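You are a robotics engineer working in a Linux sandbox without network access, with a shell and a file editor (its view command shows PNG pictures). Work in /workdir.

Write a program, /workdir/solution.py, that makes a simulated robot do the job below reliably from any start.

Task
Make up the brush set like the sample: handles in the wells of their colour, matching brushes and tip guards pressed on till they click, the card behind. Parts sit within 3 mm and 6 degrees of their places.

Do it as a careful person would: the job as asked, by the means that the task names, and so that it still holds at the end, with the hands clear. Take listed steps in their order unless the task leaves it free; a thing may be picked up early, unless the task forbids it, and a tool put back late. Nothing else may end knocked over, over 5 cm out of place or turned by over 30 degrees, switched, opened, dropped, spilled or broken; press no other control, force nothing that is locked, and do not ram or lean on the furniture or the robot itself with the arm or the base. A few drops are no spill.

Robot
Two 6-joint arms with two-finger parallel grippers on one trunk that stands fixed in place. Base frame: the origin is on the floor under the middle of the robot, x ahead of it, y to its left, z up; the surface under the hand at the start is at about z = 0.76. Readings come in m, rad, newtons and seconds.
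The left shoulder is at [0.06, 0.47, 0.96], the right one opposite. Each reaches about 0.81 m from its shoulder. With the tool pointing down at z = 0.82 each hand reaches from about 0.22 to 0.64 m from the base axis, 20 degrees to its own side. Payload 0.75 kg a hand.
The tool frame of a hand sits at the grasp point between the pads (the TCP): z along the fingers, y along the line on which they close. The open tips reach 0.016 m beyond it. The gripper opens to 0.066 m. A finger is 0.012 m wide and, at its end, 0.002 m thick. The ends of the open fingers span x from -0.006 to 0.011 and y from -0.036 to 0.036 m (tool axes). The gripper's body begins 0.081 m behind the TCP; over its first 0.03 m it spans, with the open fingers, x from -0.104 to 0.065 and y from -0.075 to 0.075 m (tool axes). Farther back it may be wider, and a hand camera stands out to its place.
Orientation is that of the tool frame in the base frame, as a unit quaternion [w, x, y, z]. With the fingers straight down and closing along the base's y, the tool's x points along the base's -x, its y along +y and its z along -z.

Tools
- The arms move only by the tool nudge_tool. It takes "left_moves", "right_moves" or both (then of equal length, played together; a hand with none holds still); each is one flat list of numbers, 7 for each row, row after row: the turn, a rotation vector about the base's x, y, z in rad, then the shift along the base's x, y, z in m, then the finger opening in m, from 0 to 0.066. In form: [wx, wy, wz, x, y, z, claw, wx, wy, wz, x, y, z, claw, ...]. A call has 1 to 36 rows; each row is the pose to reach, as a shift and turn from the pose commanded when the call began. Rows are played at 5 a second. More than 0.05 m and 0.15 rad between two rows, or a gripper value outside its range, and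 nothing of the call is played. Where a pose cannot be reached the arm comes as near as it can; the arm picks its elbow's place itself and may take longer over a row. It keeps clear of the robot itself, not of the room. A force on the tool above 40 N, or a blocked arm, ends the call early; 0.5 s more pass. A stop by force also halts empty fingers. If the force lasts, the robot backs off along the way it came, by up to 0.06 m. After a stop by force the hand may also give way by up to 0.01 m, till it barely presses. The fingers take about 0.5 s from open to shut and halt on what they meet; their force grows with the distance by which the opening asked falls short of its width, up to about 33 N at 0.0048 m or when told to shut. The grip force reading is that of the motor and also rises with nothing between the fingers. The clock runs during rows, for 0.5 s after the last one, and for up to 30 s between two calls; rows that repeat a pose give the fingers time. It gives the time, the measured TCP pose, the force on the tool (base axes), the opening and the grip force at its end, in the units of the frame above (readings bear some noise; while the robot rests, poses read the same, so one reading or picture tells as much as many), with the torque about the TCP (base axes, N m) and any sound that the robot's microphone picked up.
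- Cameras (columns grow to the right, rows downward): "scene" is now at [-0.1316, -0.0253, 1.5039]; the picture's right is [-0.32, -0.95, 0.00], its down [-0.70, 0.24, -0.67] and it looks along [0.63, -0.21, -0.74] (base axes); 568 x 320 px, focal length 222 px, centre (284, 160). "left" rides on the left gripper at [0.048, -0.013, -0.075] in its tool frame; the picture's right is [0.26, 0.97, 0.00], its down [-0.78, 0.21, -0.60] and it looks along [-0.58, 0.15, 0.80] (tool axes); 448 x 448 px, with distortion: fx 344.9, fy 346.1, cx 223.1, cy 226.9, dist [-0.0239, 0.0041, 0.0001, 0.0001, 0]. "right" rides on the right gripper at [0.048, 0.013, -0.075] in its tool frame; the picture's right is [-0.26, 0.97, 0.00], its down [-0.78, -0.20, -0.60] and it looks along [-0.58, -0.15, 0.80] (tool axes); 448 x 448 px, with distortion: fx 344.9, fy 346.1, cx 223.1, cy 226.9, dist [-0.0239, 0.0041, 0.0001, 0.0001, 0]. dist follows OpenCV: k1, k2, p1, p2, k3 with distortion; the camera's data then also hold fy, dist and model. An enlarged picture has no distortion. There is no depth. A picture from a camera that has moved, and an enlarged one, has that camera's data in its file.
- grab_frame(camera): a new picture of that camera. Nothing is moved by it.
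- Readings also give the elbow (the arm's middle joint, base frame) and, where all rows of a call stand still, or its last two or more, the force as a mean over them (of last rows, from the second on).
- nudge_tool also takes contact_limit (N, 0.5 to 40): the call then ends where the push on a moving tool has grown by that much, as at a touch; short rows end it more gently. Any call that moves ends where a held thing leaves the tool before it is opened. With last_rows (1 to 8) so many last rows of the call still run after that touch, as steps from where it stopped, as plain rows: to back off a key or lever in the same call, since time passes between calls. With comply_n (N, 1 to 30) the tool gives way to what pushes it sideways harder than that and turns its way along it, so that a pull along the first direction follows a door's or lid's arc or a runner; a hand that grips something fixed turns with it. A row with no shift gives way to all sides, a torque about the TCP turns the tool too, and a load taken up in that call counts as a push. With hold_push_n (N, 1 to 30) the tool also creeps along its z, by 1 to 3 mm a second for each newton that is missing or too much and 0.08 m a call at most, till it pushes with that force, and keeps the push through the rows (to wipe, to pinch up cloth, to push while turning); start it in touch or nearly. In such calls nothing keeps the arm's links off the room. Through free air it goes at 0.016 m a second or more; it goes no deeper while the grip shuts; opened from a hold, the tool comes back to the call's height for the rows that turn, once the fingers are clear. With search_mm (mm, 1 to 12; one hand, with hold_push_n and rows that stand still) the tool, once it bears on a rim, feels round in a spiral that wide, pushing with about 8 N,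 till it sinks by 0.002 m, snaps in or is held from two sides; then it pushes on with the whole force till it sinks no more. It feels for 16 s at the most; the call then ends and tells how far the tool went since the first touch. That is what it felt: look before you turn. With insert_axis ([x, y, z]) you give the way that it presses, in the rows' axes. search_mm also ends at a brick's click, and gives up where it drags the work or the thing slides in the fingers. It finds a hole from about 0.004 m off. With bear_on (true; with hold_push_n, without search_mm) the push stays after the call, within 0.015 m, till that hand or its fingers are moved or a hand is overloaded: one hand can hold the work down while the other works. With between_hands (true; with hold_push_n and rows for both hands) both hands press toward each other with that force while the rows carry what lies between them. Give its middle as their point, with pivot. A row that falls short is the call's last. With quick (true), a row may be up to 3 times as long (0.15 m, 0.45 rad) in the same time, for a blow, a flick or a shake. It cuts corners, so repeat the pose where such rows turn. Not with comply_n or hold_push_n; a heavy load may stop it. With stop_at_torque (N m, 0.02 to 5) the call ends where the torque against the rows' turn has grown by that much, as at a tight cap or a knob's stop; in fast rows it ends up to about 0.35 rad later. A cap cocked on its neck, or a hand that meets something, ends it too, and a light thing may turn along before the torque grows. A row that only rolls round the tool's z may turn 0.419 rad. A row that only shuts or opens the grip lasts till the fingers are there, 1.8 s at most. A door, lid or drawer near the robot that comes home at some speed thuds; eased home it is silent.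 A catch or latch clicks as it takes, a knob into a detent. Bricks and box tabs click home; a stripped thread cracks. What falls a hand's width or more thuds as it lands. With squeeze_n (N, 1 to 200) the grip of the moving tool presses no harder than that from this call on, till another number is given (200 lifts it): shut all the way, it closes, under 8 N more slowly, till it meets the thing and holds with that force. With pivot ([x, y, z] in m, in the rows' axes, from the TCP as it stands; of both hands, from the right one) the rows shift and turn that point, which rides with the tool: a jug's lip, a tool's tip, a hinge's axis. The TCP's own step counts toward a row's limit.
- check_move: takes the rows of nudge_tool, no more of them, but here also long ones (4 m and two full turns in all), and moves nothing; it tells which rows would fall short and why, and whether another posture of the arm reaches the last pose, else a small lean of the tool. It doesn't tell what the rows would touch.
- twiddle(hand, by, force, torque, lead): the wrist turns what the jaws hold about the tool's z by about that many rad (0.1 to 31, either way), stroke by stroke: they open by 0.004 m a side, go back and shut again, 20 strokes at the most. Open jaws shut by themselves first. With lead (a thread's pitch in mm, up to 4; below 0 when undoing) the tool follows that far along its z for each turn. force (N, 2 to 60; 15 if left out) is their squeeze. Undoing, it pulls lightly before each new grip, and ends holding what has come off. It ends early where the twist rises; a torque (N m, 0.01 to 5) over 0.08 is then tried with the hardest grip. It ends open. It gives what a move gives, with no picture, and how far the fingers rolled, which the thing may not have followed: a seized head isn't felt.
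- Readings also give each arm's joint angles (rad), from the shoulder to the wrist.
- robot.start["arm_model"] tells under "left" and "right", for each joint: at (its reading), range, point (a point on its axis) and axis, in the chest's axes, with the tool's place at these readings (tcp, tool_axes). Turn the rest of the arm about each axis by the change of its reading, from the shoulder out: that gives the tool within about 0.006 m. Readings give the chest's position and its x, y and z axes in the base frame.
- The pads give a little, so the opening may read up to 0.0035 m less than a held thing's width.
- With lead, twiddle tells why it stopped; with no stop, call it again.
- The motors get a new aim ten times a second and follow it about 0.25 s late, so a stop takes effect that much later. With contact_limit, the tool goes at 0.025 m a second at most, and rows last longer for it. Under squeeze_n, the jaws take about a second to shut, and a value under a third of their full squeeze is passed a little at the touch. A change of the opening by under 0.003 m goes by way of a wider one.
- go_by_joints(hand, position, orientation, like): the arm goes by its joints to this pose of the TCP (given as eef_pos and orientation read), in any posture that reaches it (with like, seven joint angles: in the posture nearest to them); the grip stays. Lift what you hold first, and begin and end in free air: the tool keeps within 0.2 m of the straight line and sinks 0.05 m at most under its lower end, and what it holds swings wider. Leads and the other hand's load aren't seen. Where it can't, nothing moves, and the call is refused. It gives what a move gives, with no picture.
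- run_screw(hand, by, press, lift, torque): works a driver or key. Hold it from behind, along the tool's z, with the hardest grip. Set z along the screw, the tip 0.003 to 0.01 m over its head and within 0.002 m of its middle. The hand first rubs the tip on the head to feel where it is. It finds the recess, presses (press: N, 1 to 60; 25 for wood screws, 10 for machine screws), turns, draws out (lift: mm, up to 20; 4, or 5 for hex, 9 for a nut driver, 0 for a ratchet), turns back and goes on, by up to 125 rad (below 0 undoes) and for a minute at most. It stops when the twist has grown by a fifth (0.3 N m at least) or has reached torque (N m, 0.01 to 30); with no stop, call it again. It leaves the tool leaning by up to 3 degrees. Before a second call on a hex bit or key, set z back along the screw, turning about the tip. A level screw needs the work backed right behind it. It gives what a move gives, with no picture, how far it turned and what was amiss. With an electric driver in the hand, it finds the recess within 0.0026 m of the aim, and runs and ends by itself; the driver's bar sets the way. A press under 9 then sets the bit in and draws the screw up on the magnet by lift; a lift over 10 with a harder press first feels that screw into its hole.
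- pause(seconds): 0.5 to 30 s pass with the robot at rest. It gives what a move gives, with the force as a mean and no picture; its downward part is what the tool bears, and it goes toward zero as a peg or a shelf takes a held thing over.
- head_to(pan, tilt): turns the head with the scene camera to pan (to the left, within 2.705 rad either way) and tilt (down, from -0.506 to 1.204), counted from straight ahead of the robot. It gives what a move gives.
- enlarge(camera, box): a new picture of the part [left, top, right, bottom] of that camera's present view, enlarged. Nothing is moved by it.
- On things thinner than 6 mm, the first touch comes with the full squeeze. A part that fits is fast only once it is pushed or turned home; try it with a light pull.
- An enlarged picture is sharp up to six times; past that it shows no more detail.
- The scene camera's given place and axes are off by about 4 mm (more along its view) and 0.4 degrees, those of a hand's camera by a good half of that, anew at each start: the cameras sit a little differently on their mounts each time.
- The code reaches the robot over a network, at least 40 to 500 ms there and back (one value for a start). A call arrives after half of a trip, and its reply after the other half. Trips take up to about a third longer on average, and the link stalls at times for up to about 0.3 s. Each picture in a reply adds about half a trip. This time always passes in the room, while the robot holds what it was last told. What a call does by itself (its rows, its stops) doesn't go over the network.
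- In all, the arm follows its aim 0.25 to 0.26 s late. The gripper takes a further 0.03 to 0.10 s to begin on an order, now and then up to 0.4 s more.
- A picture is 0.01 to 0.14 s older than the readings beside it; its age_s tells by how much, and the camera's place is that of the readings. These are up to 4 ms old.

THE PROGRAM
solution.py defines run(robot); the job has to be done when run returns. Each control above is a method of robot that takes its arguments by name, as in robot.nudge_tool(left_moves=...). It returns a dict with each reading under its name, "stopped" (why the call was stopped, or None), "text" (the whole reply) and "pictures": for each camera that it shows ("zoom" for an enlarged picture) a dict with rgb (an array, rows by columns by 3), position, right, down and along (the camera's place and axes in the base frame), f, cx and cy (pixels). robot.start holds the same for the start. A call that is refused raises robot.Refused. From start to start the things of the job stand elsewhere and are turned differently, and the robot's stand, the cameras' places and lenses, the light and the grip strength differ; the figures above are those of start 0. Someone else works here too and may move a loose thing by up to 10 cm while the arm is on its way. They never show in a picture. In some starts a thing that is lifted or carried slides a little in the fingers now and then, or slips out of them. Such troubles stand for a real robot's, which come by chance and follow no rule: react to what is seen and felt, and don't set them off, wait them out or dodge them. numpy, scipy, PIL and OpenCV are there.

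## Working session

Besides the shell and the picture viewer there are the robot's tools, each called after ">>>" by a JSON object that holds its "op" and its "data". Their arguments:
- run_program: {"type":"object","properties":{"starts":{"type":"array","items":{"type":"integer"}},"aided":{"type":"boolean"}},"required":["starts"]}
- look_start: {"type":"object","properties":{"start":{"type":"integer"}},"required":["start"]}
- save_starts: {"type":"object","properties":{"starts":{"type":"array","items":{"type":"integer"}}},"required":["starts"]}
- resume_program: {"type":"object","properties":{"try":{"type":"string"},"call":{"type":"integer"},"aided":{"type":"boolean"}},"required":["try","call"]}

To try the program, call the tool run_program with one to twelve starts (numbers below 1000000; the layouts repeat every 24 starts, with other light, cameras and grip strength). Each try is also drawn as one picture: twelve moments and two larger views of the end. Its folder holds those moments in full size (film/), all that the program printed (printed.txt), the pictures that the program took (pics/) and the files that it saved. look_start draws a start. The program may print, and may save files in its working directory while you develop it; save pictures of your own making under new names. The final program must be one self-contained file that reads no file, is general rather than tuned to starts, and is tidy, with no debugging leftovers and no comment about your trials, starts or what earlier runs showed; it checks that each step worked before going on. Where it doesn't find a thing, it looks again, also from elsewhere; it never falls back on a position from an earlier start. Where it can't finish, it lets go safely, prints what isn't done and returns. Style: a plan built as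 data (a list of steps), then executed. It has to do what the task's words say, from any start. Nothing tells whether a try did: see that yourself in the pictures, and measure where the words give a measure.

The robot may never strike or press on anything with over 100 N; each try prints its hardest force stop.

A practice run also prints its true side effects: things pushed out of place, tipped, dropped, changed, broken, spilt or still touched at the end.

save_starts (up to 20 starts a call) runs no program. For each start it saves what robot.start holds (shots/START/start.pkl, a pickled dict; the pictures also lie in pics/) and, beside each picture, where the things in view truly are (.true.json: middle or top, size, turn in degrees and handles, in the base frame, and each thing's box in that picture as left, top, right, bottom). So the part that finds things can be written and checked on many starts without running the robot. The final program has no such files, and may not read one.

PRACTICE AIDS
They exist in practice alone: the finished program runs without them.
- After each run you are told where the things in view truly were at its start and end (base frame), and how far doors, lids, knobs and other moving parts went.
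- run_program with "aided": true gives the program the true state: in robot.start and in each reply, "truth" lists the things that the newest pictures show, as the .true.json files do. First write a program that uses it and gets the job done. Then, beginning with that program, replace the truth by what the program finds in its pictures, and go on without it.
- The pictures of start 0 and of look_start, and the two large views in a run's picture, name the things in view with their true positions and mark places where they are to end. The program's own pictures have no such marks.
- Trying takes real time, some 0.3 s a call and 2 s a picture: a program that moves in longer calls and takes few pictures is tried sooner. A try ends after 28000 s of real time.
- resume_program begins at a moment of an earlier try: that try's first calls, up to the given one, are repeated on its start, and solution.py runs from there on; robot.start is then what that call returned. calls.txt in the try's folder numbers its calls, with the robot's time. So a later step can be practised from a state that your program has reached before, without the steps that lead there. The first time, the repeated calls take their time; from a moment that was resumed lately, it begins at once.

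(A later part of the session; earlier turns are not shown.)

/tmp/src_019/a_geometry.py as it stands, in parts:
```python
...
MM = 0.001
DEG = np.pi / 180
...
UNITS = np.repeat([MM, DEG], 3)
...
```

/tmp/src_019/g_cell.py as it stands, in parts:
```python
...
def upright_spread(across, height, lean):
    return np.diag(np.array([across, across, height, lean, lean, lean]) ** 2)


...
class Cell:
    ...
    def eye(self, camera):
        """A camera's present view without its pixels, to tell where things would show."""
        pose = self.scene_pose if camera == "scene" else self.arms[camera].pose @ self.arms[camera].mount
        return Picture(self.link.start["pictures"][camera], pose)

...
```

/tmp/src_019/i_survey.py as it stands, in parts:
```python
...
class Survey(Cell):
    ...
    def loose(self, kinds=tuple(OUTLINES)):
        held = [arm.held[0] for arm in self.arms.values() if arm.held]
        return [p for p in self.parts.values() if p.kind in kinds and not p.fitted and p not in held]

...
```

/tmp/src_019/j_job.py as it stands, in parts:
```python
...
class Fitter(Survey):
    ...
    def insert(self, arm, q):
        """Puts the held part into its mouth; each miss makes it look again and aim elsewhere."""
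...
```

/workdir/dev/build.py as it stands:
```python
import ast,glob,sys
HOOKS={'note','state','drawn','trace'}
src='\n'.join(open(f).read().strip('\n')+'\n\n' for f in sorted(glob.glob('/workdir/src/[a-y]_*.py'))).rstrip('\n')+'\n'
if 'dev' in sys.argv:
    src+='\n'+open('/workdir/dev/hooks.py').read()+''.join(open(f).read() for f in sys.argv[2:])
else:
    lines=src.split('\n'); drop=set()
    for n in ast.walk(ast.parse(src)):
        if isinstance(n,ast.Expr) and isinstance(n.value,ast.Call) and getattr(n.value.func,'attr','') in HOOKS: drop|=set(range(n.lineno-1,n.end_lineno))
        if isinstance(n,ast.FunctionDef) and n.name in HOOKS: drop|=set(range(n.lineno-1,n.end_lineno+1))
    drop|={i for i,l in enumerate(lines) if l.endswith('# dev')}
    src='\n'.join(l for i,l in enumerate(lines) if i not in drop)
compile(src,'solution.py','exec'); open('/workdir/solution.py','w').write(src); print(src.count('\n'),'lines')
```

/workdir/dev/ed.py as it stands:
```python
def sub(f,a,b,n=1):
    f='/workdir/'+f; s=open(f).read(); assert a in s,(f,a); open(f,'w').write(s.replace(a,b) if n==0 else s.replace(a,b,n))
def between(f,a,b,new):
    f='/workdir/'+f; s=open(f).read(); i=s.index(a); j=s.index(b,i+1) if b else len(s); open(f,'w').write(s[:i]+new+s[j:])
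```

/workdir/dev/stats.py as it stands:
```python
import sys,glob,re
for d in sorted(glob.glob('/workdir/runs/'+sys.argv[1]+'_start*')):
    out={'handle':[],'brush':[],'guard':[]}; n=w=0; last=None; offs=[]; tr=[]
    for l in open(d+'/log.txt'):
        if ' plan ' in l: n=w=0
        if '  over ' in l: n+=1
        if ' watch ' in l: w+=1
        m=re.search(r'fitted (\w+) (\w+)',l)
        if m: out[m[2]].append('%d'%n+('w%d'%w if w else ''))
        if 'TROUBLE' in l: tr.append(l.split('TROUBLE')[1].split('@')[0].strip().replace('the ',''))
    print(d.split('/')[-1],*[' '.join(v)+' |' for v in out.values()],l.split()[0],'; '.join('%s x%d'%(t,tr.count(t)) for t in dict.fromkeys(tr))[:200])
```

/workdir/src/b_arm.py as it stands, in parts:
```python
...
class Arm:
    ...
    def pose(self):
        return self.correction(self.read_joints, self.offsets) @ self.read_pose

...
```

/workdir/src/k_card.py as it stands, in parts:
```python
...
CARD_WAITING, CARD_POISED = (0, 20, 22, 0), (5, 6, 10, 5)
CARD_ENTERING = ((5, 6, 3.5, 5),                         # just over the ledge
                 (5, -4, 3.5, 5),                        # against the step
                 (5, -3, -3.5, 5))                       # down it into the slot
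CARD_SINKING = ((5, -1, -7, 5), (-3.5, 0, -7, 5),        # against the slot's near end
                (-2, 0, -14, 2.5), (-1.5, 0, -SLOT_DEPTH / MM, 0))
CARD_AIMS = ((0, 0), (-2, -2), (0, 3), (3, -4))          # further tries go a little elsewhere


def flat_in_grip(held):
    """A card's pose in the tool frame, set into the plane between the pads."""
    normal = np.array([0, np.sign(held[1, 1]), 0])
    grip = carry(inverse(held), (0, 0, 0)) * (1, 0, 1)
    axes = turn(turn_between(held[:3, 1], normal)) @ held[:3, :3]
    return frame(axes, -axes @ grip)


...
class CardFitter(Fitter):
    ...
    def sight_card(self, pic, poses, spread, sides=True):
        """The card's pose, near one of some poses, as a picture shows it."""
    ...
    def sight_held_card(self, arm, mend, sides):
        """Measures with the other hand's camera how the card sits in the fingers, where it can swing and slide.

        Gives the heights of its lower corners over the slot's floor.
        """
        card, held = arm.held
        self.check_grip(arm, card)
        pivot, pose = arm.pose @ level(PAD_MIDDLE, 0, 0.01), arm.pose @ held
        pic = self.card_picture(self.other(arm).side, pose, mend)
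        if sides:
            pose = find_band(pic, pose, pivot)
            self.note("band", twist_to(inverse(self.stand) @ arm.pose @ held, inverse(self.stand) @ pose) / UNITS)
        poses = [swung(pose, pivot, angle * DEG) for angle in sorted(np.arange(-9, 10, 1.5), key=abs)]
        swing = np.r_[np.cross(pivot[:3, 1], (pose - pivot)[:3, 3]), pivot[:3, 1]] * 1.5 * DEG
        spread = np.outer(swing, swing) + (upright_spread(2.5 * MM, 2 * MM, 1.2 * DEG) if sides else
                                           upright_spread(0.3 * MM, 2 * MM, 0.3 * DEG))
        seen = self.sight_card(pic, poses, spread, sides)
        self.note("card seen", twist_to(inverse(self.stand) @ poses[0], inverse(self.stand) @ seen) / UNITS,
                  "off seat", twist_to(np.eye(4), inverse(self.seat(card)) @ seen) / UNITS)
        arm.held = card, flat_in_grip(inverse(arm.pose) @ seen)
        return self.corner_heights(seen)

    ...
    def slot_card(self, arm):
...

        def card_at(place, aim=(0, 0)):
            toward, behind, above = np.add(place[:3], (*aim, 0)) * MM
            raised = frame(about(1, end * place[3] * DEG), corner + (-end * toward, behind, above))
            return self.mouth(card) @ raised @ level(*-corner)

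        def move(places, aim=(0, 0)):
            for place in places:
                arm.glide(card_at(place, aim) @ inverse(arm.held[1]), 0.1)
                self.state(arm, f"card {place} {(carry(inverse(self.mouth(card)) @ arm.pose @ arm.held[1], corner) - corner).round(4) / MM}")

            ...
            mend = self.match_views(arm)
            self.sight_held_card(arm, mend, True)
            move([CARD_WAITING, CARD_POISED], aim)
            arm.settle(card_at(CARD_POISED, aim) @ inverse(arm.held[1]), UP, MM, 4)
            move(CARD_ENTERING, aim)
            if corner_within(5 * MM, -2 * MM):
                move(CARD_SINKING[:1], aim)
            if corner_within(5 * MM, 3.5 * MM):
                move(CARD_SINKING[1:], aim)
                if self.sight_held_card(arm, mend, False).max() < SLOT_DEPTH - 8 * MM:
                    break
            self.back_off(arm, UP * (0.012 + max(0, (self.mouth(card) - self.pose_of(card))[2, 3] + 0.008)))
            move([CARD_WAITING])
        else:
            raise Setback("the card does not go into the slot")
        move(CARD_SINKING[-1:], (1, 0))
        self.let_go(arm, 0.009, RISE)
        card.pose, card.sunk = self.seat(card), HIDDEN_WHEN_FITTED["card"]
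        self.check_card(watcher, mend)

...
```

View /workdir/v.png

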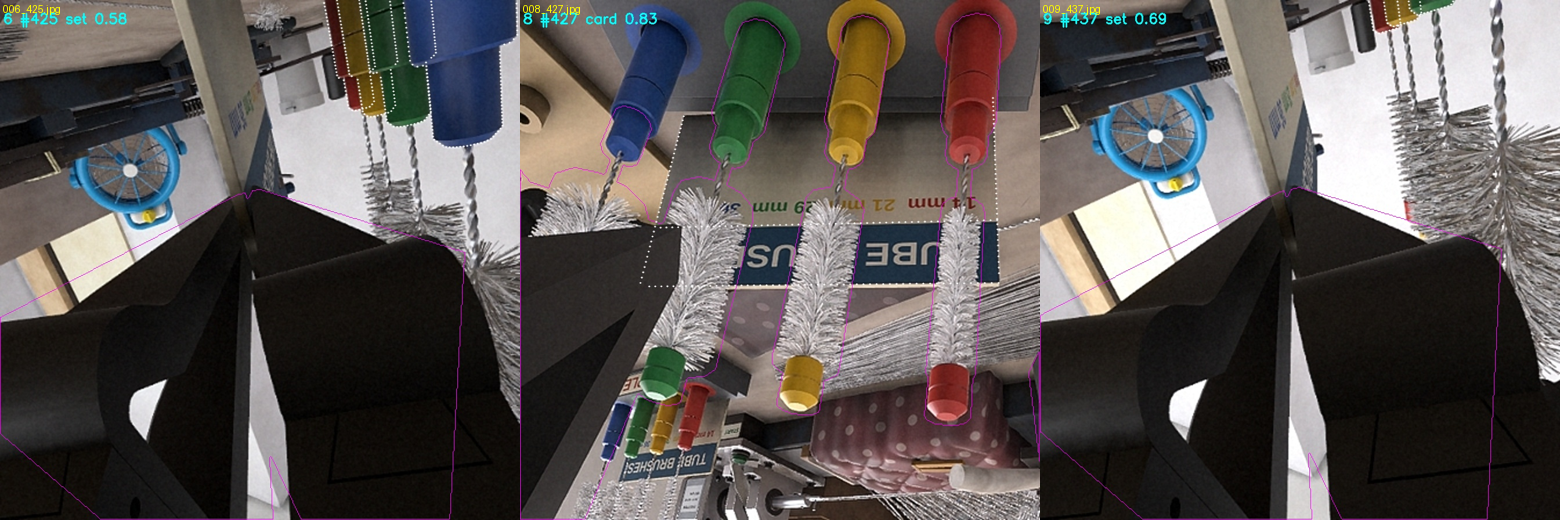

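```bash
cd /workdir; python3 - <<'EOF'
import sys; sys.path.insert(0,'/workdir/dev')
from ed import *
K='src/k_card.py'
between(K,'CARD_ENTERING =','CARD_SINKING =','''CARD_ENTERING = ((5, 6, 2, 5),                           # just over the ledge
                 (5, -4.5, 1.5, 5),                      # against the step
                 (5, -3, -3.5, 5))                       # down it into the slot
''')
between(K,'CARD_AIMS =','def flat_in_grip','''CARD_AIMS = ((0, 0, 0), (-2, -2, 1.5), (0, 2, -1.5), (3, -4, 0), (0, 0, -3), (0, -2, 3))      # for further tries


''')
sub(K,'''        spread = np.outer(swing, swing) + (upright_spread(2.5 * MM, 2 * MM, 1.2 * DEG) if sides else
                                           upright_spread(0.3 * MM, 2 * MM, 0.3 * DEG))
        seen = self.sight_card(pic, poses, spread, sides)
''','''        loose = np.kron(np.eye(2), pose[:3, :3]) * UNITS * ((2.5, 0.5, 2.5, 0.5, 1, 1) if sides else
                                                            (0.3, 0.3, 2, 0.3, 0.3, 0.3))
        seen = self.sight_card(pic, poses, loose @ loose.T + np.outer(swing, swing), sides)
''')
sub(K,'aim=(0, 0))','aim=(0, 0, 0))',0)
sub(K,'np.add(place[:3], (*aim, 0))','np.add(place[:3], aim)')
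sub(K,'move(CARD_SINKING[1:], aim)','move(CARD_SINKING[1:], np.multiply(aim, (1, 0.5, 0)))')
sub(K,'move(CARD_SINKING[-1:], (1, 0))','move(CARD_SINKING[-1:], (1, 0, 0))')
EOF
sed -n '/    def slot_card/,/def check_card/p' src/k_card.py; python3 dev/build.py dev
```

```text
    def slot_card(self, arm):
        """Feels the card's near corner into the slot and to its end, then swings the rest down."""
        card, watcher = self.card, self.other(arm)
        end = np.sign(inverse(arm.held[1])[0, 3])
        corner = np.array([end * 0.085, 0, 0])

        def card_at(place, aim=(0, 0, 0)):
            toward, behind, above = np.add(place[:3], aim) * MM
            raised = frame(about(1, end * place[3] * DEG), corner + (-end * toward, behind, above))
            return self.mouth(card) @ raised @ level(*-corner)

        def move(places, aim=(0, 0, 0)):
            for place in places:
                arm.glide(card_at(place, aim) @ inverse(arm.held[1]), 0.1)
                self.state(arm, f"card {place} {(carry(inverse(self.mouth(card)) @ arm.pose @ arm.held[1], corner) - corner).round(4) / MM}")

        def corner_within(behind, depth):
            _, y, z = carry(inverse(self.mouth(card)) @ self.pose_of(card), corner)
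            return y < behind and z < -depth

        self.check_grip(arm, card)
        found = self.card_stances(arm, inverse(arm.held[1]))
        if not found:
            raise Setback("the card cannot be brought to the slot as it is held")
        near = min(found, key=lambda stance: stance[0] + 0.2 * norm(stance[2] - arm.target))[2]
        waiting = reach(arm, card_at(CARD_WAITING) @ inverse(arm.held[1]), near)
        post = self.card_view(watcher, [card_at(CARD_WAITING), self.seat(card)], waiting)
        self.travel(watcher, post, FULL_OPEN, 0.025)
        self.fit_set(self.picture(watcher.side), self.stand)
        if self.way_to(arm, waiting, arm.opening, 0.012) is None:
            self.park(watcher)
        self.travel(arm, waiting, margin=0.012)
        if norm(watcher.target - post) > 0.01:
            self.travel(watcher, post, FULL_OPEN, 0.025)
        for aim in CARD_AIMS:
            mend = self.match_views(arm)
            self.sight_held_card(arm, mend, True)
            move([CARD_WAITING, CARD_POISED], aim)
            arm.settle(card_at(CARD_POISED, aim) @ inverse(arm.held[1]), UP, MM, 4)
            move(CARD_ENTERING, aim)
            if corner_within(5 * MM, -2 * MM):
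                move(CARD_SINKING[:1], aim)
            if corner_within(5 * MM, 3.5 * MM):
                move(CARD_SINKING[1:], np.multiply(aim, (1, 0.5, 0)))
                if self.sight_held_card(arm, mend, False).max() < SLOT_DEPTH - 8 * MM:
                    break
            self.back_off(arm, UP * (0.012 + max(0, (self.mouth(card) - self.pose_of(card))[2, 3] + 0.008)))
            move([CARD_WAITING])
        else:
            raise Setback("the card does not go into the slot")
        move(CARD_SINKING[-1:], (1, 0, 0))
        self.let_go(arm, 0.009, RISE)
        card.pose, card.sunk = self.seat(card), HIDDEN_WHEN_FITTED["card"]
        self.check_card(watcher, mend)

    def check_card(self, arm, mend):
2465 lines
```

>>> {"op": "run_program", "data": {"starts": [43,44,45,46,47,64,66,37]}}

```text
start 43: the program crashed; ended at 965 s after 466 calls; force stops 0; side effects: none; picture: runs/021_start43/film.png
truly, at the start (base frame, m): empty brush stand middle [0.385, -0.098, 0.778], turned -15.0 degrees; red handle middle [0.401, 0.129, 0.809], turned -89.0 degrees; yellow handle middle [0.398, 0.237, 0.809], turned -89.0 degrees; green handle middle [0.403, 0.075, 0.809], turned -89.0 degrees; blue handle middle [0.4, 0.183, 0.809], turned -89.0 degrees; header card middle [0.429, -0.377, 0.826], turned -85.0 degrees; thin nylon brush middle [0.317, -0.36, 0.837], turned -85.0 degrees; red tip guard middle [0.325, 0.064, 0.777], turned 125.0 degrees; slim nylon brush middle [0.327, -0.467, 0.837], turned -85.0 degrees; yellow tip guard middle [0.305, 0.18, 0.777], turned -89.0 degrees; medium nylon brush middle [0.313, -0.306, 0.837], turned -85.0 degrees; green tip guard middle [0.314, 0.223, 0.777], turned -84.0 degrees;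 thick nylon brush middle [0.322, -0.414, 0.837], turned -85.0 degrees; blue tip guard middle [0.306, 0.126, 0.777], turned -89.0 degrees; handle board middle [0.356, 0.154, 0.77], turned -89.0 degrees; half-bald tube brush middle [0.56, 0.065, 0.768], turned -90.0 degrees
truly, at the end (base frame, m): empty brush stand middle [0.385, -0.098, 0.778], turned -15.0 degrees; red handle middle [0.313, -0.09, 0.808], turned -80.0 degrees; yellow handle middle [0.359, -0.102, 0.808], turned -44.0 degrees; green handle middle [0.405, -0.115, 0.808], turned -73.0 degrees; blue handle middle [0.452, -0.126, 0.808], turned 173.0 degrees; header card middle [0.37, -0.381, 0.786], turned -85.0 degrees; thin nylon brush middle [0.313, -0.09, 0.901], turned -50.0 degrees; red tip guard middle [0.313, -0.09, 0.968], turned 158.0 degrees; slim nylon brush middle [0.359, -0.102, 0.901], turned -80.0 degrees; yellow tip guard middle [0.358, -0.102, 0.968], turned -104.0 degrees; medium nylon brush middle [0.405, -0.115, 0.901], turned 70.0 degrees; green tip guard middle [0.405, -0.115, 0.968], turned -90.0 degrees; thick nylon brush middle [0.452, -0.126, 0.901], turned -73.0 degrees; blue tip guard middle [0.452, -0.126, 0.968], turned -154.0 degrees; brush board middle [0.37, -0.383, 0.772], turned -85.0 degrees
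truly, parts that move: bench drawer slides from 0 (shut) to 250 (open) mm: 0 at the start, 0 to 0 on the way, 0 at the end; black feeder lever turns from 0 (shut) to 8 (open) degrees: -0 at the start, -0 to -0 on the way, -0 at the end; white clamp lever turns from 0 (shut) to 60 (open) degrees: 0 at the start, 0 to 0 on the way, 0 at the end; green start button slides from 0 (shut) to 3 (open) mm: -0 at the start, -0 to -0 on the way, -0 at the end; taped feeder weight slides from 50 (shut) to 158 (open) mm: 49.4 at the start, 49.4 to 49.4 on the way, 49.4 at the end; blue rod lock knob turns from 0 (shut) to 120 (open) degrees: -0 at the start, -0 to -0 on the way, -0 at the end
the red guard is not where it was
the stand is not where it was
the stand is not where it was
the stand is not where it was
Traceback (most recent call last):
  File "solution.py", line 2387, in run
    job.survey()
    ~~~~~~~~~~^^
  File "solution.py", line 2448, in survey
    def survey(s): s.checkpoint(); s.note('SURVEY'); BaseJob.survey(s)
                                                     ~~~~~~~~~~~~~~^^^
  File "solution.py", line 1539, in survey
    self.note_fixtures()
    ~~~~~~~~~~~~~~~~~~^^
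  File "solution.py", line 1633, in note_fixtures
    self.clutter = max(depths + [self.card.pose[0, 3] + 0.125] * (self.card.pose is not None))
                                 ~~~~~~~~~~~~~~^^^^^^
TypeError: 'NoneType' object is not subscriptable

start 44: the program ran to its end; ended at 932 s after 460 calls; force stops 0; side effects: none; picture: runs/021_start44/film.png
truly, at the start (base frame, m): empty brush stand middle [0.394, -0.132, 0.778], turned -108.0 degrees; red handle middle [0.463, 0.123, 0.809], turned -92.0 degrees; yellow handle middle [0.467, 0.231, 0.809], turned -92.0 degrees; green handle middle [0.461, 0.069, 0.809], turned -92.0 degrees; blue handle middle [0.465, 0.177, 0.809], turned -92.0 degrees; header card middle [0.469, -0.421, 0.826], turned -88.0 degrees; thin nylon brush middle [0.358, -0.397, 0.837], turned -88.0 degrees; red tip guard middle [0.366, 0.073, 0.777], turned -92.0 degrees; slim nylon brush middle [0.361, -0.505, 0.837], turned -88.0 degrees; yellow tip guard middle [0.382, 0.17, 0.777], turned -141.0 degrees; medium nylon brush middle [0.357, -0.343, 0.837], turned -88.0 degrees; green tip guard middle [0.382, 0.234, 0.777], turned -62.0 degrees; thick nylon brush middle [0.36, -0.451, 0.837], turned -88.0 degrees; blue tip guard middle [0.368, 0.127, 0.777], turned -92.0 degrees; handle board middle [0.419, 0.152, 0.77], turned -92.0 degrees; bench drawer middle [0.408, -0.07, 0.669], slid to 0.0 (shut 0.0, open 0.25)
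truly, at the end (base frame, m): empty brush stand middle [0.394, -0.132, 0.778], turned -108.0 degrees; red handle middle [0.405, -0.061, 0.808], turned -74.0 degrees; yellow handle middle [0.391, -0.106, 0.808], turned -113.0 degrees; green handle middle [0.376, -0.152, 0.808], turned -143.0 degrees; blue handle middle [0.36, -0.197, 0.808], turned -145.0 degrees; header card middle [0.414, -0.138, 0.825], turned -108.0 degrees; thin nylon brush middle [0.405, -0.061, 0.901], turned -57.0 degrees; red tip guard middle [0.405, -0.061, 0.968], turned -101.0 degrees; slim nylon brush middle [0.391, -0.106, 0.901], turned -78.0 degrees; yellow tip guard middle [0.391, -0.106, 0.968], turned -130.0 degrees; medium nylon brush middle [0.376, -0.152, 0.901], turned -69.0 degrees; green tip guard middle [0.376, -0.152, 0.968], turned -70.0 degrees; thick nylon brush middle [0.36, -0.197, 0.901], turned 10.0 degrees; blue tip guard middle [0.36, -0.197, 0.968], turned -110.0 degrees; brush board middle [0.407, -0.424, 0.772], turned -88.0 degrees
truly, parts that move: bench drawer slides from 0 (shut) to 250 (open) mm: 0 at the start, 0 to 0 on the way, 0 at the end; black feeder lever turns from 0 (shut) to 8 (open) degrees: -0 at the start, -0 to -0 on the way, -0 at the end

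start 45: the program ran to its end; ended at 773 s after 428 calls; force stops 1, the hardest at 40 N; side effects: none; picture: runs/021_start45/film.png
truly, at the start (base frame, m): empty brush stand middle [0.406, -0.187, 0.778], turned -99.0 degrees; red handle middle [0.41, 0.046, 0.809], turned -100.0 degrees; yellow handle middle [0.43, 0.152, 0.809], turned -100.0 degrees; green handle middle [0.401, -0.007, 0.809], turned -100.0 degrees; blue handle middle [0.42, 0.099, 0.809], turned -100.0 degrees; header card middle [0.441, -0.48, 0.826], turned -103.0 degrees; thin nylon brush middle [0.34, -0.428, 0.837], turned -103.0 degrees; red tip guard middle [0.326, 0.027, 0.777], turned -168.0 degrees; slim nylon brush middle [0.316, -0.533, 0.837], turned -103.0 degrees; yellow tip guard middle [0.327, 0.116, 0.777], turned -100.0 degrees; medium nylon brush middle [0.353, -0.376, 0.837], turned -103.0 degrees; green tip guard middle [0.336, 0.17, 0.777], turned -100.0 degrees; thick nylon brush middle [0.328, -0.481, 0.837], turned -103.0 degrees; blue tip guard middle [0.317, 0.063, 0.777], turned -100.0 degrees; handle board middle [0.371, 0.081, 0.77], turned -100.0 degrees; brush board middle [0.383, -0.466, 0.772], turned -103.0 degrees
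truly, at the end (base frame, m): empty brush stand middle [0.406, -0.187, 0.778], turned -99.0 degrees; red handle middle [0.406, -0.115, 0.808], turned -129.0 degrees; yellow handle middle [0.399, -0.161, 0.808], turned -99.0 degrees; green handle middle [0.391, -0.209, 0.808], turned -108.0 degrees; blue handle middle [0.383, -0.256, 0.808], turned -50.0 degrees; header card middle [0.426, -0.19, 0.825], turned -99.0 degrees; thin nylon brush middle [0.406, -0.115, 0.901], turned -62.0 degrees; red tip guard middle [0.406, -0.115, 0.968], turned -156.0 degrees; slim nylon brush middle [0.399, -0.161, 0.901], turned -58.0 degrees; yellow tip guard middle [0.399, -0.161, 0.968], turned -117.0 degrees; medium nylon brush middle [0.391, -0.209, 0.901], turned -79.0 degrees; green tip guard middle [0.391, -0.209, 0.968], turned -88.0 degrees; thick nylon brush middle [0.383, -0.256, 0.901], turned 9.0 degrees; blue tip guard middle [0.383, -0.256, 0.968], turned -108.0 degrees; brush board middle [0.379, -0.469, 0.772], turned -102.0 degrees
truly, parts that move: bench drawer slides from 0 (shut) to 250 (open) mm: 0 at the start, 0 to 0 on the way, 0 at the end; black feeder lever turns from 0 (shut) to 8 (open) degrees: -0 at the start, -0 to -0 on the way, -0 at the end; blue rod lock knob turns from 0 (shut) to 120 (open) degrees: -0 at the start, -0 to -0 on the way, -0 at the end; picker slide slides from 0 (shut) to 22 (open) mm: -0 at the start, -0 to -0 on the way, -0 at the end; white clamp lever turns from 0 (shut) to 60 (open) degrees: 0 at the start, 0 to 0 on the way, 0 at the end; taped feeder weight slides from 50 (shut) to 158 (open) mm: 49.4 at the start, 49.4 to 49.4 on the way, 49.4 at the end; green start button slides from 0 (shut) to 3 (open) mm: -0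 at the start, -0 to -0 on the way, -0 at the end
the right arm was stopped: stopped in row 5 (right hand): the force on

start 46: the program crashed; ended at 813 s after 440 calls; force stops 0; side effects: none; picture: runs/021_start46/film.png
truly, at the start (base frame, m): empty brush stand middle [0.365, -0.063, 0.778], turned 138.0 degrees; red handle middle [0.459, 0.148, 0.809], turned -94.0 degrees; yellow handle middle [0.467, 0.255, 0.809], turned -94.0 degrees; green handle middle [0.455, 0.094, 0.809], turned -94.0 degrees; blue handle middle [0.463, 0.201, 0.809], turned -94.0 degrees; header card middle [0.442, -0.366, 0.826], turned -89.0 degrees; thin nylon brush middle [0.331, -0.341, 0.837], turned -89.0 degrees; red tip guard middle [0.36, 0.101, 0.777], turned -94.0 degrees; slim nylon brush middle [0.334, -0.449, 0.837], turned -89.0 degrees; yellow tip guard middle [0.368, 0.208, 0.777], turned -94.0 degrees; medium nylon brush middle [0.33, -0.287, 0.837], turned -89.0 degrees; green tip guard middle [0.38, 0.247, 0.777], turned 175.0 degrees; thick nylon brush middle [0.333, -0.395, 0.837], turned -89.0 degrees; blue tip guard middle [0.364, 0.155, 0.777], turned -94.0 degrees; handle board middle [0.416, 0.178, 0.77], turned -94.0 degrees; half-bald tube brush middle [0.56, 0.065, 0.768], turned -90.0 degrees
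truly, at the end (base frame, m): empty brush stand middle [0.365, -0.063, 0.778], turned 138.0 degrees; red handle middle [0.426, -0.104, 0.808], turned -136.0 degrees; yellow handle middle [0.39, -0.072, 0.808], turned -77.0 degrees; green handle middle [0.355, -0.039, 0.808], turned -106.0 degrees; blue handle middle [0.319, -0.006, 0.808], turned -99.0 degrees; header card middle [0.385, -0.368, 0.786], turned -89.0 degrees; thin nylon brush middle [0.426, -0.104, 0.901], turned 63.0 degrees; red tip guard middle [0.426, -0.104, 0.968], turned -19.0 degrees; slim nylon brush middle [0.39, -0.072, 0.901], turned -111.0 degrees; yellow tip guard middle [0.39, -0.072, 0.968], turned -46.0 degrees; medium nylon brush middle [0.355, -0.039, 0.901], turned -43.0 degrees; green tip guard middle [0.355, -0.039, 0.968], turned 102.0 degrees; thick nylon brush middle [0.319, -0.006, 0.901], turned -32.0 degrees; blue tip guard middle [0.319, -0.006, 0.968], turned -78.0 degrees
truly, parts that move: bench drawer slides from 0 (shut) to 250 (open) mm: 0 at the start, 0 to 0 on the way, 0 at the end; black feeder lever turns from 0 (shut) to 8 (open) degrees: -0 at the start, -0 to -0 on the way, -0 at the end; green start button slides from 0 (shut) to 3 (open) mm: -0 at the start, -0 to -0 on the way, -0 at the end; hook spindle turns from 0 (shut) to 360 (open) degrees: 0 at the start, 0 to 0 on the way, 0 at the end
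the stand is not where it was
the stand is not where it was
the stand is not where it was
Traceback (most recent call last):
  File "solution.py", line 2387, in run
    job.survey()
    ~~~~~~~~~~^^
  File "solution.py", line 2448, in survey
    def survey(s): s.checkpoint(); s.note('SURVEY'); BaseJob.survey(s)
                                                     ~~~~~~~~~~~~~~^^^
  File "solution.py", line 1539, in survey
    self.note_fixtures()
    ~~~~~~~~~~~~~~~~~~^^
  File "solution.py", line 1633, in note_fixtures
    self.clutter = max(depths + [self.card.pose[0, 3] + 0.125] * (self.card.pose is not None))
                                 ~~~~~~~~~~~~~~^^^^^^
TypeError: 'NoneType' object is not subscriptable

start 47: the program crashed; ended at 1276 s after 618 calls; force stops 0; side effects: none; picture: runs/021_start47/film.png
truly, at the start (base frame, m): empty brush stand middle [0.433, -0.134, 0.778], turned 21.0 degrees; red handle middle [0.47, 0.104, 0.809], turned -86.0 degrees; yellow handle middle [0.462, 0.212, 0.809], turned -86.0 degrees; green handle middle [0.475, 0.05, 0.809], turned -86.0 degrees; blue handle middle [0.466, 0.158, 0.809], turned -86.0 degrees; header card middle [0.502, -0.4, 0.826], turned -90.0 degrees; thin nylon brush middle [0.392, -0.374, 0.837], turned -90.0 degrees; red tip guard middle [0.38, 0.043, 0.777], turned -86.0 degrees; slim nylon brush middle [0.392, -0.482, 0.837], turned -90.0 degrees; yellow tip guard middle [0.372, 0.151, 0.777], turned -86.0 degrees; medium nylon brush middle [0.391, -0.32, 0.837], turned -90.0 degrees; green tip guard middle [0.367, 0.205, 0.777], turned -86.0 degrees; thick nylon brush middle [0.392, -0.428, 0.837], turned -90.0 degrees; blue tip guard middle [0.39, 0.114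, 0.777], turned 132.0 degrees; handle board middle [0.423, 0.128, 0.77], turned -86.0 degrees; brush board middle [0.442, -0.401, 0.772], turned -90.0 degrees
truly, at the end (base frame, m): empty brush stand middle [0.433, -0.134, 0.778], turned 21.0 degrees; red handle middle [0.369, -0.17, 0.808], turned -175.0 degrees; yellow handle middle [0.414, -0.153, 0.808], turned -156.0 degrees; green handle middle [0.46, -0.136, 0.808], turned -134.0 degrees; blue handle middle [0.505, -0.119, 0.808], turned -155.0 degrees; header card middle [0.555, -0.397, 0.779], turned -89.0 degrees; thin nylon brush middle [0.369, -0.17, 0.901], turned -78.0 degrees; red tip guard middle [0.369, -0.17, 0.968], turned -105.0 degrees; slim nylon brush middle [0.414, -0.153, 0.901], turned -129.0 degrees; yellow tip guard middle [0.414, -0.153, 0.968], turned -55.0 degrees; medium nylon brush middle [0.46, -0.136, 0.901], turned -41.0 degrees; green tip guard middle [0.46, -0.136, 0.968], turned -95.0 degrees; thick nylon brush middle [0.505, -0.119, 0.901], turned -29.0 degrees; blue tip guard middle [0.505, -0.119, 0.968], turned 114.0 degrees; brush board middle [0.432, -0.4, 0.772], turned -90.0 degrees
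truly, parts that move: bench drawer slides from 0 (shut) to 250 (open) mm: 0 at the start, 0 to 0 on the way, 0 at the end; black feeder lever turns from 0 (shut) to 8 (open) degrees: -0 at the start, -0 to -0 on the way, -0 at the end; blue rod lock knob turns from 0 (shut) to 120 (open) degrees: -0 at the start, -0 to -0 on the way, -0 at the end
the stand is not where it was
the stand is not where it was
the stand is not where it was
the stand is not where it was
the stand is not where it was
the stand is not where it was
the stand is not where it was
the stand is not where it was
the stand is not where it was
Traceback (most recent call last):
  File "solution.py", line 2387, in run
    job.survey()
    ~~~~~~~~~~^^
  File "solution.py", line 2448, in survey
    def survey(s): s.checkpoint(); s.note('SURVEY'); BaseJob.survey(s)
                                                     ~~~~~~~~~~~~~~^^^
  File "solution.py", line 1539, in survey
    self.note_fixtures()
    ~~~~~~~~~~~~~~~~~~^^
  File "solution.py", line 1633, in note_fixtures
    self.clutter = max(depths + [self.card.pose[0, 3] + 0.125] * (self.card.pose is not None))
                                 ~~~~~~~~~~~~~~^^^^^^
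TypeError: 'NoneType' object is not subscriptable

start 64: the program ran to its end; ended at 787 s after 440 calls; force stops 0; side effects: none; picture: runs/021_start64/film.png
truly, at the start (base frame, m): empty brush stand middle [0.43, -0.137, 0.778], turned -119.0 degrees; red handle middle [0.472, 0.133, 0.809], turned -86.0 degrees; yellow handle middle [0.465, 0.241, 0.809], turned -86.0 degrees; green handle middle [0.476, 0.079, 0.809], turned -86.0 degrees; blue handle middle [0.469, 0.187, 0.809], turned -86.0 degrees; header card middle [0.476, -0.414, 0.826], turned -95.0 degrees; thin nylon brush middle [0.369, -0.377, 0.837], turned -95.0 degrees; red tip guard middle [0.381, 0.073, 0.777], turned -86.0 degrees; slim nylon brush middle [0.359, -0.485, 0.837], turned -95.0 degrees; yellow tip guard middle [0.374, 0.181, 0.777], turned -86.0 degrees; medium nylon brush middle [0.374, -0.324, 0.837], turned -95.0 degrees; green tip guard middle [0.37, 0.235, 0.777], turned -86.0 degrees; thick nylon brush middle [0.364, -0.431, 0.837], turned -95.0 degrees; blue tip guard middle [0.393, 0.137, 0.777], turned 140.0 degrees; brush board middle [0.417, -0.409, 0.772], turned -95.0 degrees; handle board middle [0.425, 0.157, 0.77], turned -86.0 degrees
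truly, at the end (base frame, m): empty brush stand middle [0.43, -0.137, 0.778], turned -119.0 degrees; red handle middle [0.455, -0.068, 0.808], turned -62.0 degrees; yellow handle middle [0.432, -0.111, 0.808], turned -55.0 degrees; green handle middle [0.409, -0.152, 0.808], turned -133.0 degrees; blue handle middle [0.386, -0.194, 0.808], turned -131.0 degrees; header card middle [0.449, -0.147, 0.825], turned -119.0 degrees; thin nylon brush middle [0.455, -0.068, 0.901], turned -88.0 degrees; red tip guard middle [0.455, -0.068, 0.968], turned -105.0 degrees; slim nylon brush middle [0.432, -0.111, 0.901], turned -94.0 degrees; yellow tip guard middle [0.432, -0.111, 0.968], turned -64.0 degrees; medium nylon brush middle [0.409, -0.152, 0.901], turned -92.0 degrees; green tip guard middle [0.409, -0.152, 0.968], turned -94.0 degrees; thick nylon brush middle [0.386, -0.194, 0.901], turned -23.0 degrees; blue tip guard middle [0.386, -0.194, 0.968], turned 102.0 degrees; brush board middle [0.415, -0.408, 0.772], turned -96.0 degrees
truly, parts that move: bench drawer slides from 0 (shut) to 250 (open) mm: 0 at the start, 0 to 0 on the way, 0 at the end; black feeder lever turns from 0 (shut) to 8 (open) degrees: -0 at the start, -0 to -0 on the way, -0 at the end; blue rod lock knob turns from 0 (shut) to 120 (open) degrees: -0 at the start, -0 to -0 on the way, -0 at the end; picker slide slides from 0 (shut) to 22 (open) mm: -0 at the start, -0 to -0 on the way, -0 at the end

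start 66: the program ran to its end; ended at 962 s after 444 calls; force stops 0; side effects: none; picture: runs/021_start66/film.png
truly, at the start (base frame, m): empty brush stand middle [0.415, -0.109, 0.778], turned -86.0 degrees; red handle middle [0.42, 0.114, 0.809], turned -86.0 degrees; yellow handle middle [0.412, 0.221, 0.809], turned -86.0 degrees; green handle middle [0.424, 0.06, 0.809], turned -86.0 degrees; blue handle middle [0.416, 0.167, 0.809], turned -86.0 degrees; header card middle [0.445, -0.378, 0.826], turned -89.0 degrees; thin nylon brush middle [0.334, -0.353, 0.837], turned -89.0 degrees; red tip guard middle [0.343, 0.04, 0.777], turned -99.0 degrees; slim nylon brush middle [0.336, -0.461, 0.837], turned -89.0 degrees; yellow tip guard middle [0.338, 0.158, 0.777], turned 90.0 degrees; medium nylon brush middle [0.333, -0.299, 0.837], turned -89.0 degrees; thick nylon brush middle [0.335, -0.407, 0.837], turned -89.0 degrees; blue tip guard middle [0.325, 0.106, 0.777], turned -86.0 degrees; handle board middle [0.373, 0.137, 0.77], turned -86.0 degrees; brush board middle [0.385, -0.379, 0.772], turned -89.0 degrees; half-bald tube brush middle [0.56, 0.015, 0.768], turned -90.0 degrees
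truly, at the end (base frame, m): empty brush stand middle [0.415, -0.109, 0.778], turned -86.0 degrees; red handle middle [0.398, -0.038, 0.808], turned -71.0 degrees; yellow handle middle [0.402, -0.085, 0.808], turned -101.0 degrees; green handle middle [0.405, -0.134, 0.808], turned -71.0 degrees; blue handle middle [0.408, -0.182, 0.808], turned -91.0 degrees; header card middle [0.436, -0.108, 0.825], turned -86.0 degrees; thin nylon brush middle [0.398, -0.038, 0.901], turned -33.0 degrees; red tip guard middle [0.398, -0.038, 0.968], turned -124.0 degrees; slim nylon brush middle [0.402, -0.085, 0.901], turned -151.0 degrees; yellow tip guard middle [0.402, -0.085, 0.968], turned 125.0 degrees; medium nylon brush middle [0.405, -0.134, 0.901], turned -6.0 degrees; green tip guard middle [0.405, -0.134, 0.968], turned -72.0 degrees; thick nylon brush middle [0.408, -0.182, 0.901], turned 20.0 degrees; blue tip guard middle [0.408, -0.182, 0.968], turned -110.0 degrees
truly, parts that move: bench drawer slides from 0 (shut) to 250 (open) mm: 0 at the start, 0 to 0 on the way, 0 at the end; black feeder lever turns from 0 (shut) to 8 (open) degrees: -0 at the start, -0 to -0 on the way, -0 at the end; blue rod lock knob turns from 0 (shut) to 120 (open) degrees: -0 at the start, -0 to -0 on the way, -0 at the end; white clamp lever turns from 0 (shut) to 60 (open) degrees: 0 at the start, 0 to 0 on the way, 0 at the end; taped feeder weight slides from 50 (shut) to 158 (open) mm: 49.4 at the start, 49.4 to 49.4 on the way, 49.4 at the end; picker slide slides from 0 (shut) to 22 (open) mm: -0 at the start, -0 to -0 on the way, -0 at the end; clamp jaw slides from 0 (shut) to 8 (open) mm: 0 at the start, 0 to 0 on the way, 0 at the end

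start 37: the program ran to its end; ended at 817 s after 466 calls; force stops 0; side effects: none; picture: runs/021_start37/film.png
truly, at the start (base frame, m): empty brush stand middle [0.364, -0.129, 0.778], turned -91.0 degrees; red handle middle [0.502, 0.085, 0.809], turned -89.0 degrees; yellow handle middle [0.5, 0.193, 0.809], turned -89.0 degrees; green handle middle [0.504, 0.031, 0.809], turned -89.0 degrees; blue handle middle [0.501, 0.139, 0.809], turned -89.0 degrees; header card middle [0.485, -0.406, 0.826], turned -84.0 degrees; thin nylon brush middle [0.373, -0.392, 0.837], turned -84.0 degrees; slim nylon brush middle [0.385, -0.499, 0.837], turned -84.0 degrees; medium nylon brush middle [0.367, -0.338, 0.837], turned -84.0 degrees; thick nylon brush middle [0.303, -0.497, 0.777], turned 110.0 degrees; brush board middle [0.426, -0.413, 0.772], turned -84.0 degrees; dotted arm cloth middle [0.61, -0.292, 0.766], its own corners [[0.547, -0.159, 0.763], [0.575, -0.431, 0.763], [0.58, -0.432, 0.769], [0.553, -0.161, 0.769]], 53% lying open; bristle hank middle [0.618, 0.385, 0.774], turned -90.0 degrees; paper band middle [0.618, 0.385, 0.774], turned -90.0 degrees; bristle hank middle [0.6, 0.322, 0.774], turned -20.0 degrees; paper band middle [0.6, 0.322, 0.774], turned -20.0 degrees
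truly, at the end (base frame, m): empty brush stand middle [0.364, -0.129, 0.778], turned -91.0 degrees; red handle middle [0.355, -0.057, 0.808], turned -90.0 degrees; yellow handle middle [0.354, -0.105, 0.808], turned -127.0 degrees; green handle middle [0.353, -0.153, 0.808], turned -47.0 degrees; blue handle middle [0.352, -0.2, 0.808], turned -110.0 degrees; header card middle [0.385, -0.13, 0.825], turned -91.0 degrees; thin nylon brush middle [0.355, -0.057, 0.901], turned -56.0 degrees; red tip guard middle [0.355, -0.057, 0.968], turned -19.0 degrees; slim nylon brush middle [0.354, -0.105, 0.901], turned 145.0 degrees; yellow tip guard middle [0.354, -0.105, 0.968], turned -50.0 degrees; medium nylon brush middle [0.353, -0.153, 0.901], turned -55.0 degrees; green tip guard middle [0.353, -0.153, 0.968], turned 135.0 degrees; thick nylon brush middle [0.352, -0.2, 0.901], turned -76.0 degrees; blue tip guard middle [0.352, -0.2, 0.968], turned -100.0 degrees; brush board middle [0.426, -0.413, 0.772], turned -84.0 degrees
truly, parts that move: bench drawer slides from 0 (shut) to 250 (open) mm: 0 at the start, 0 to 0 on the way, 0 at the end; black feeder lever turns from 0 (shut) to 8 (open) degrees: -0 at the start, -0 to -0 on the way, -0 at the end; blue rod lock knob turns from 0 (shut) to 120 (open) degrees: -0 at the start, -0 to -0 on the way, -0 at the end
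the green guard is not where it was
the card is not where it should be
```

```bash
cd /workdir; for s in 43 46 47; do echo == $s; awk '/plan card/{f=1} f' runs/021_start$s/log.txt | grep -v "found\|shows\|spots\|CHECK\|stand score" | cut -c1-150 | head -34; done; cd dev; python3 stats.py 021 | cut -c1-260
```

```text
== 43
 769.2 #397 plan card 2.143 [0.7,0.5,1.6,-0.6,1.5,2.4]
 780.9 #399 card [0.4267,-0.3778,0.7684] [1.0,1.2,-0.6,0.1,-0.3,-4.2]
 794.1 #402 settle right 0 [0.3,0.4,0.2] [-1.9,3.0,-7.3,4.9,0.9,-2.1] [0.0,0.0,0.0,0.0,0.0,0.0] [-1.0,-1.0,-1.0,1.0,1.0,-1.0]
 795.4 #403   at e [0.4,0.3,1.4] w21.9 F [0.6,1.1,1.5] 
 797.0 #404   shut e [0.4,0.2,0.5] w1.8 F [-0.5,1.7,5.1] 
 798.6 #405   up e [0.0,1.2,-0.2] w1.8 F [1.2,0.6,-4.3] 
 806.7 #408 set [-0.6,-1.7,0.1,0.0,-0.1,0.4] 0.4703
 817.2 #410 set [1.4,-0.5,-0.2,-0.1,-0.3,0.3] 0.6343
 817.2 #411 set [-2.3,0.1,0.5,0.0,0.1,0.0] 0.1134
 817.2 #411 TROUBLE the stand is not where it was @ fit_card>slot_card>slot_card>match_views>fit_set
 821.1 #413 SURVEY
 840.4 #422 set [-2.2,2.6,0.9,0.2,0.2,0.0] 0.4768
 852.9 #425 set [-0.4,-2.9,0.2,-0.0,0.2,-0.1] 0.4651
 868.6 #428 set [1.9,-2.4,-0.5,-0.1,-0.2,-0.1] 0.6227
 868.6 #429 set [-1.7,-1.1,0.4,0.1,0.1,0.1] 0.1499
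 868.6 #429 TROUBLE the stand is not where it was @ fit_card>slot_card>slot_card>match_views>fit_set
 872.6 #431 SURVEY
 892.4 #440 set [-2.2,2.5,0.9,0.1,0.2,0.1] 0.4794
 905.8 #443 set [-0.6,-3.2,-0.1,0.1,0.1,0.0] 0.4729
 922.1 #446 set [2.0,-2.6,-0.5,-0.0,-0.2,-0.1] 0.6408
 922.1 #447 set [-1.9,-0.4,0.5,0.1,0.2,0.1] 0.1005
 922.1 #447 TROUBLE the stand is not where it was @ fit_card>slot_card>slot_card>match_views>fit_set
 937.0 #451 settle right 0 [-0.5,1.5,1.8] [3.1,-2.9,-2.4,-0.1,2.5,-0.5] [0.0,0.0,0.0,0.0,0.0,0.0] [-1.0,-1.0,-1.0,-1.0,1.0,-1.0]
 938.9 #452 settle right 1 [-0.4,0.5,0.0] [0.1,-0.9,-0.4,1.9,-4.5,1.5] [-2.2,2.0,1.1,-0.4,-1.8,0.4] [-1.0,-1.0,-1.0,-1.0,1.0,-1.0]
 940.7 #453   > nudge_tool stopped in row 5 (right hand): the force on the tool changed by as much as was asked; the commanded pose now lies on the ro
 946.6 #457 SURVEY
 959.9 #465 set [-2.2,2.6,0.9,0.1,0.2,0.1] 0.4768
== 46
 619.6 #368 plan card 3.039 [0.7,0.6,1.5,-0.6,1.6,2.4]
 630.2 #370 card [0.4443,-0.3631,0.7686] [3.9,4.1,-0.4,0.1,0.2,-4.9]
 642.5 #373 settle right 0 [0.2,2.2,0.2] [1.1,3.0,-9.0,7.5,-0.4,-1.9] [0.0,0.0,0.0,0.0,0.0,0.0] [-1.0,-1.0,-1.0,-1.0,1.0,-1.0]
 644.3 #374 settle right 1 [-0.9,0.8,-0.5] [1.1,-2.0,4.0,2.5,-7.4,5.1] [-0.4,-0.9,4.7,-4.4,-0.7,0.6] [-1.0,-1.0,-1.0,-1.0,1.0,-1.0]
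 645.4 #375   at e [-0.6,1.1,-0.2] w22.1 F [1.1,0.6,2.8] 
 646.8 #376   shut e [-0.7,0.8,-0.8] w2.1 F [-1.1,-0.4,3.4] 
 648.2 #377   up e [-1.2,1.1,-2.9] w1.8 F [-0.1,0.2,-4.5] 
 656.6 #380 set [0.7,-1.6,0.0,0.2,0.1,-0.3] 0.8063
 681.5 #383 set [-0.3,-0.1,1.2,-0.3,0.2,-0.3] 0.6592
 681.5 #384 set [0.1,-1.4,-0.4,-0.0,-0.2,0.1] 0.2408
 681.5 #384 TROUBLE the stand is not where it was @ fit_card>slot_card>slot_card>match_views>fit_set
 684.2 #386 SURVEY
 701.7 #395 set [-0.8,0.2,0.4,0.4,-0.2,0.2] 0.6632
 713.3 #398 set [0.8,-1.3,-1.1,0.4,-0.1,0.0] 0.8141
 723.2 #401 set [0.2,-0.6,0.2,-0.2,0.1,-0.1] 0.6247
 723.2 #402 set [0.9,-0.9,-0.9,0.2,-0.2,0.2] 0.2487
 723.2 #402 TROUBLE the stand is not where it was @ fit_card>slot_card>slot_card>match_views>fit_set
 725.9 #404 SURVEY
 743.7 #413 set [-1.1,0.7,0.3,0.5,-0.3,0.3] 0.6573
 755.6 #416 set [0.4,-0.7,-1.2,0.5,-0.1,0.2] 0.799
 765.7 #419 set [0.1,-0.1,0.1,0.0,-0.0,0.0] 0.606
 765.7 #420 set [0.7,-0.8,-0.9,0.2,-0.1,0.1] 0.2245
 765.7 #420 TROUBLE the stand is not where it was @ fit_card>slot_card>slot_card>match_views>fit_set
 787.6 #425 settle right 0 [0.6,2.7,1.6] [3.1,-2.0,-6.7,0.5,-2.4,1.9] [0.0,0.0,0.0,0.0,0.0,0.0] [-1.0,-1.0,-1.0,-1.0,1.0,-1.0]
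 789.4 #426 settle right 1 [0.4,-0.0,-0.1] [-1.9,0.0,-1.7,1.5,-3.4,-3.1] [-2.7,1.3,2.6,0.4,1.4,-2.1] [-1.0,-1.0,-1.0,-1.0,1.0,-1.0]
 791.0 #427   > nudge_tool stopped in row 5 (right hand): the force on the tool changed by as much as was asked; the commanded pose now lies on the ro
 796.1 #431 SURVEY
 808.9 #439 set [-1.1,0.7,0.1,0.5,-0.3,0.2] 0.6522
== 47
 708.8 #405 plan card 2.588 [0.6,0.7,1.3,-0.6,1.6,2.3]
 721.9 #407 card [0.4949,-0.4026,0.7681] [0.9,-2.7,-0.9,0.1,0.1,-4.4]
 734.9 #410 settle right 0 [-0.5,1.4,1.4] [-0.4,-8.7,5.3,7.3,-8.6,3.5] [0.0,0.0,0.0,0.0,0.0,0.0] [-1.0,-1.0,-1.0,-1.0,1.0,-1.0]
 736.8 #411 settle right 1 [0.1,-0.8,-0.4] [-0.4,3.3,-1.7,-1.7,2.4,-1.5] [-0.4,4.9,-2.5,-4.6,3.6,-2.3] [-1.0,-1.0,-1.0,-1.0,1.0,-1.0]
 738.1 #412   at e [0.5581,0.4930,1.0124] w21.9 F [0.2,0.8,1.8] 
 739.5 #413   shut e [0.7,0.2,0.2] w1.8 F [5.0,3.2,6.4] 
 741.0 #414   up e [0.2,1.4,-3.3] w1.8 F [-0.1,0.4,-4.5] 
 748.6 #417 set [1.5,0.4,-0.0,0.1,-0.0,-0.6] 0.4605
 762.3 #420 set [-1.0,0.0,0.2,0.8,-0.1,0.1] 0.4881
 762.3 #421 set [2.6,-2.3,0.2,0.1,0.3,-0.2] 0.1263
 762.3 #421 TROUBLE the stand is not where it was @ fit_card>slot_card>slot_card>match_views>fit_set
 765.8 #423 SURVEY
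 782.4 #431 set [1.6,-0.6,0.3,-0.9,-0.1,0.0] 0.7168
 793.8 #434 set [2.4,0.2,0.0,-0.0,0.1,-0.8] 0.4724
 806.2 #437 set [-1.2,0.9,0.5,0.4,0.2,-0.1] 0.4723
 806.2 #438 set [3.7,-1.7,0.2,0.1,0.2,-0.2] 0.1234
 806.2 #438 TROUBLE the stand is not where it was @ fit_card>slot_card>slot_card>match_views>fit_set
 809.8 #440 SURVEY
 828.0 #449 set [2.5,-1.4,0.3,-1.3,-0.3,0.0] 0.7062
 839.5 #452 set [0.9,1.7,0.1,0.1,0.2,-0.4] 0.4816
 851.2 #454 set [-1.1,0.3,-0.3,0.6,-0.1,0.2] 0.504
 851.2 #455 set [2.1,-1.4,0.2,0.1,0.4,-0.1] 0.1395
 851.2 #455 TROUBLE the stand is not where it was @ fit_card>slot_card>slot_card>match_views>fit_set
 868.0 #460 settle right 0 [0.3,1.6,1.7] [-0.4,-5.4,0.0,8.4,-8.1,0.8] [0.0,0.0,0.0,0.0,0.0,0.0] [-1.0,-1.0,-1.0,-1.0,1.0,-1.0]
 869.8 #461 settle right 1 [-0.4,-0.3,-0.6] [-0.4,1.6,0.0,-0.6,-1.1,-0.2] [-0.1,3.5,0.7,-4.5,2.4,-0.9] [-1.0,-1.0,-1.0,-1.0,1.0,-1.0]
 871.4 #462   > nudge_tool stopped in row 4 (right hand): the force on the tool changed by as much as was asked; the commanded pose now lies on the ro
 876.8 #466 SURVEY
 889.3 #474 set [0.8,-0.2,0.7,-0.7,0.1,-0.2] 0.7066
 889.3 #475 plan card 2.657 [0.6,0.7,1.3,-0.6,1.6,2.3]
 902.6 #477 card [0.4937,-0.4024,0.7683] [4.2,-3.5,-0.7,0.1,-1.8,-4.4]
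 915.8 #480 settle right 0 [-1.7,0.5,-2.5] [-0.7,-0.6,10.1,7.0,-10.3,4.2] [0.0,0.0,0.0,0.0,0.0,0.0] [-1.0,-1.0,-1.0,-1.0,1.0,-1.0]
 917.6 #481 settle right 1 [0.7,1.9,2.7] [1.3,-0.6,-8.9,5.0,2.7,-2.8] [-0.8,0.9,-5.9,-3.1,4.6,-3.9] [-1.0,-1.0,-1.0,-1.0,1.0,-1.0]
 919.5 #482 settle right 2 [0.4,0.8,1.6] [1.3,-0.6,-5.9,0.0,2.7,1.2] [-1.0,1.4,-2.9,-4.6,3.0,-3.2] [-1.0,-1.0,-1.0,-1.0,1.0,-1.0]
 920.8 #483   at e [-0.3,0.3,2.0] w21.9 F [0.6,0.1,2.7] 
021_start37 1 1 1 1 | 1 1 1 1 | 1w2 1w2 1w2 1w2 | 816.7 green guard is not where it was x1; card is not where it should be x1
021_start43 1 1 1 2w1 | 1 1 1 1 | 1w2 1w2 1w2 1w2 | 959.9 red guard is not where it was x1; stand is not where it was x3
021_start44 1 1 2w1 2w1 | 1 1 1 1 | 1w2 1w2 1w2 1w2 | 930.7 
021_start45 1 1 1 1 | 1 1 1 1 | 1w2 1w2 1w2 1w2 | 771.8 right arm was stopped: stopped in row 5 (right hand): force on tool passed its limit at 40 N (readings are from after stop); commanded pose is now measured one x1
021_start46 1 1 1 1 | 1 1 1 1 | 1w2 1w2 1w2 1w2 | 808.9 stand is not where it was x3
021_start47 1 1 1 1 | 1 1 1 1 | 1w2 1w2 1w2 1w2 | 1270.6 stand is not where it was x9
021_start64 1 1 1 1 | 1 1 2w1 1 | 1w2 1w2 1w2 1w2 | 786.2 
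021_start66 2w1 1 1 1 | 1 1 2w1 1 | 1w2 1w2 1w2 1w2 | 959.6 
```

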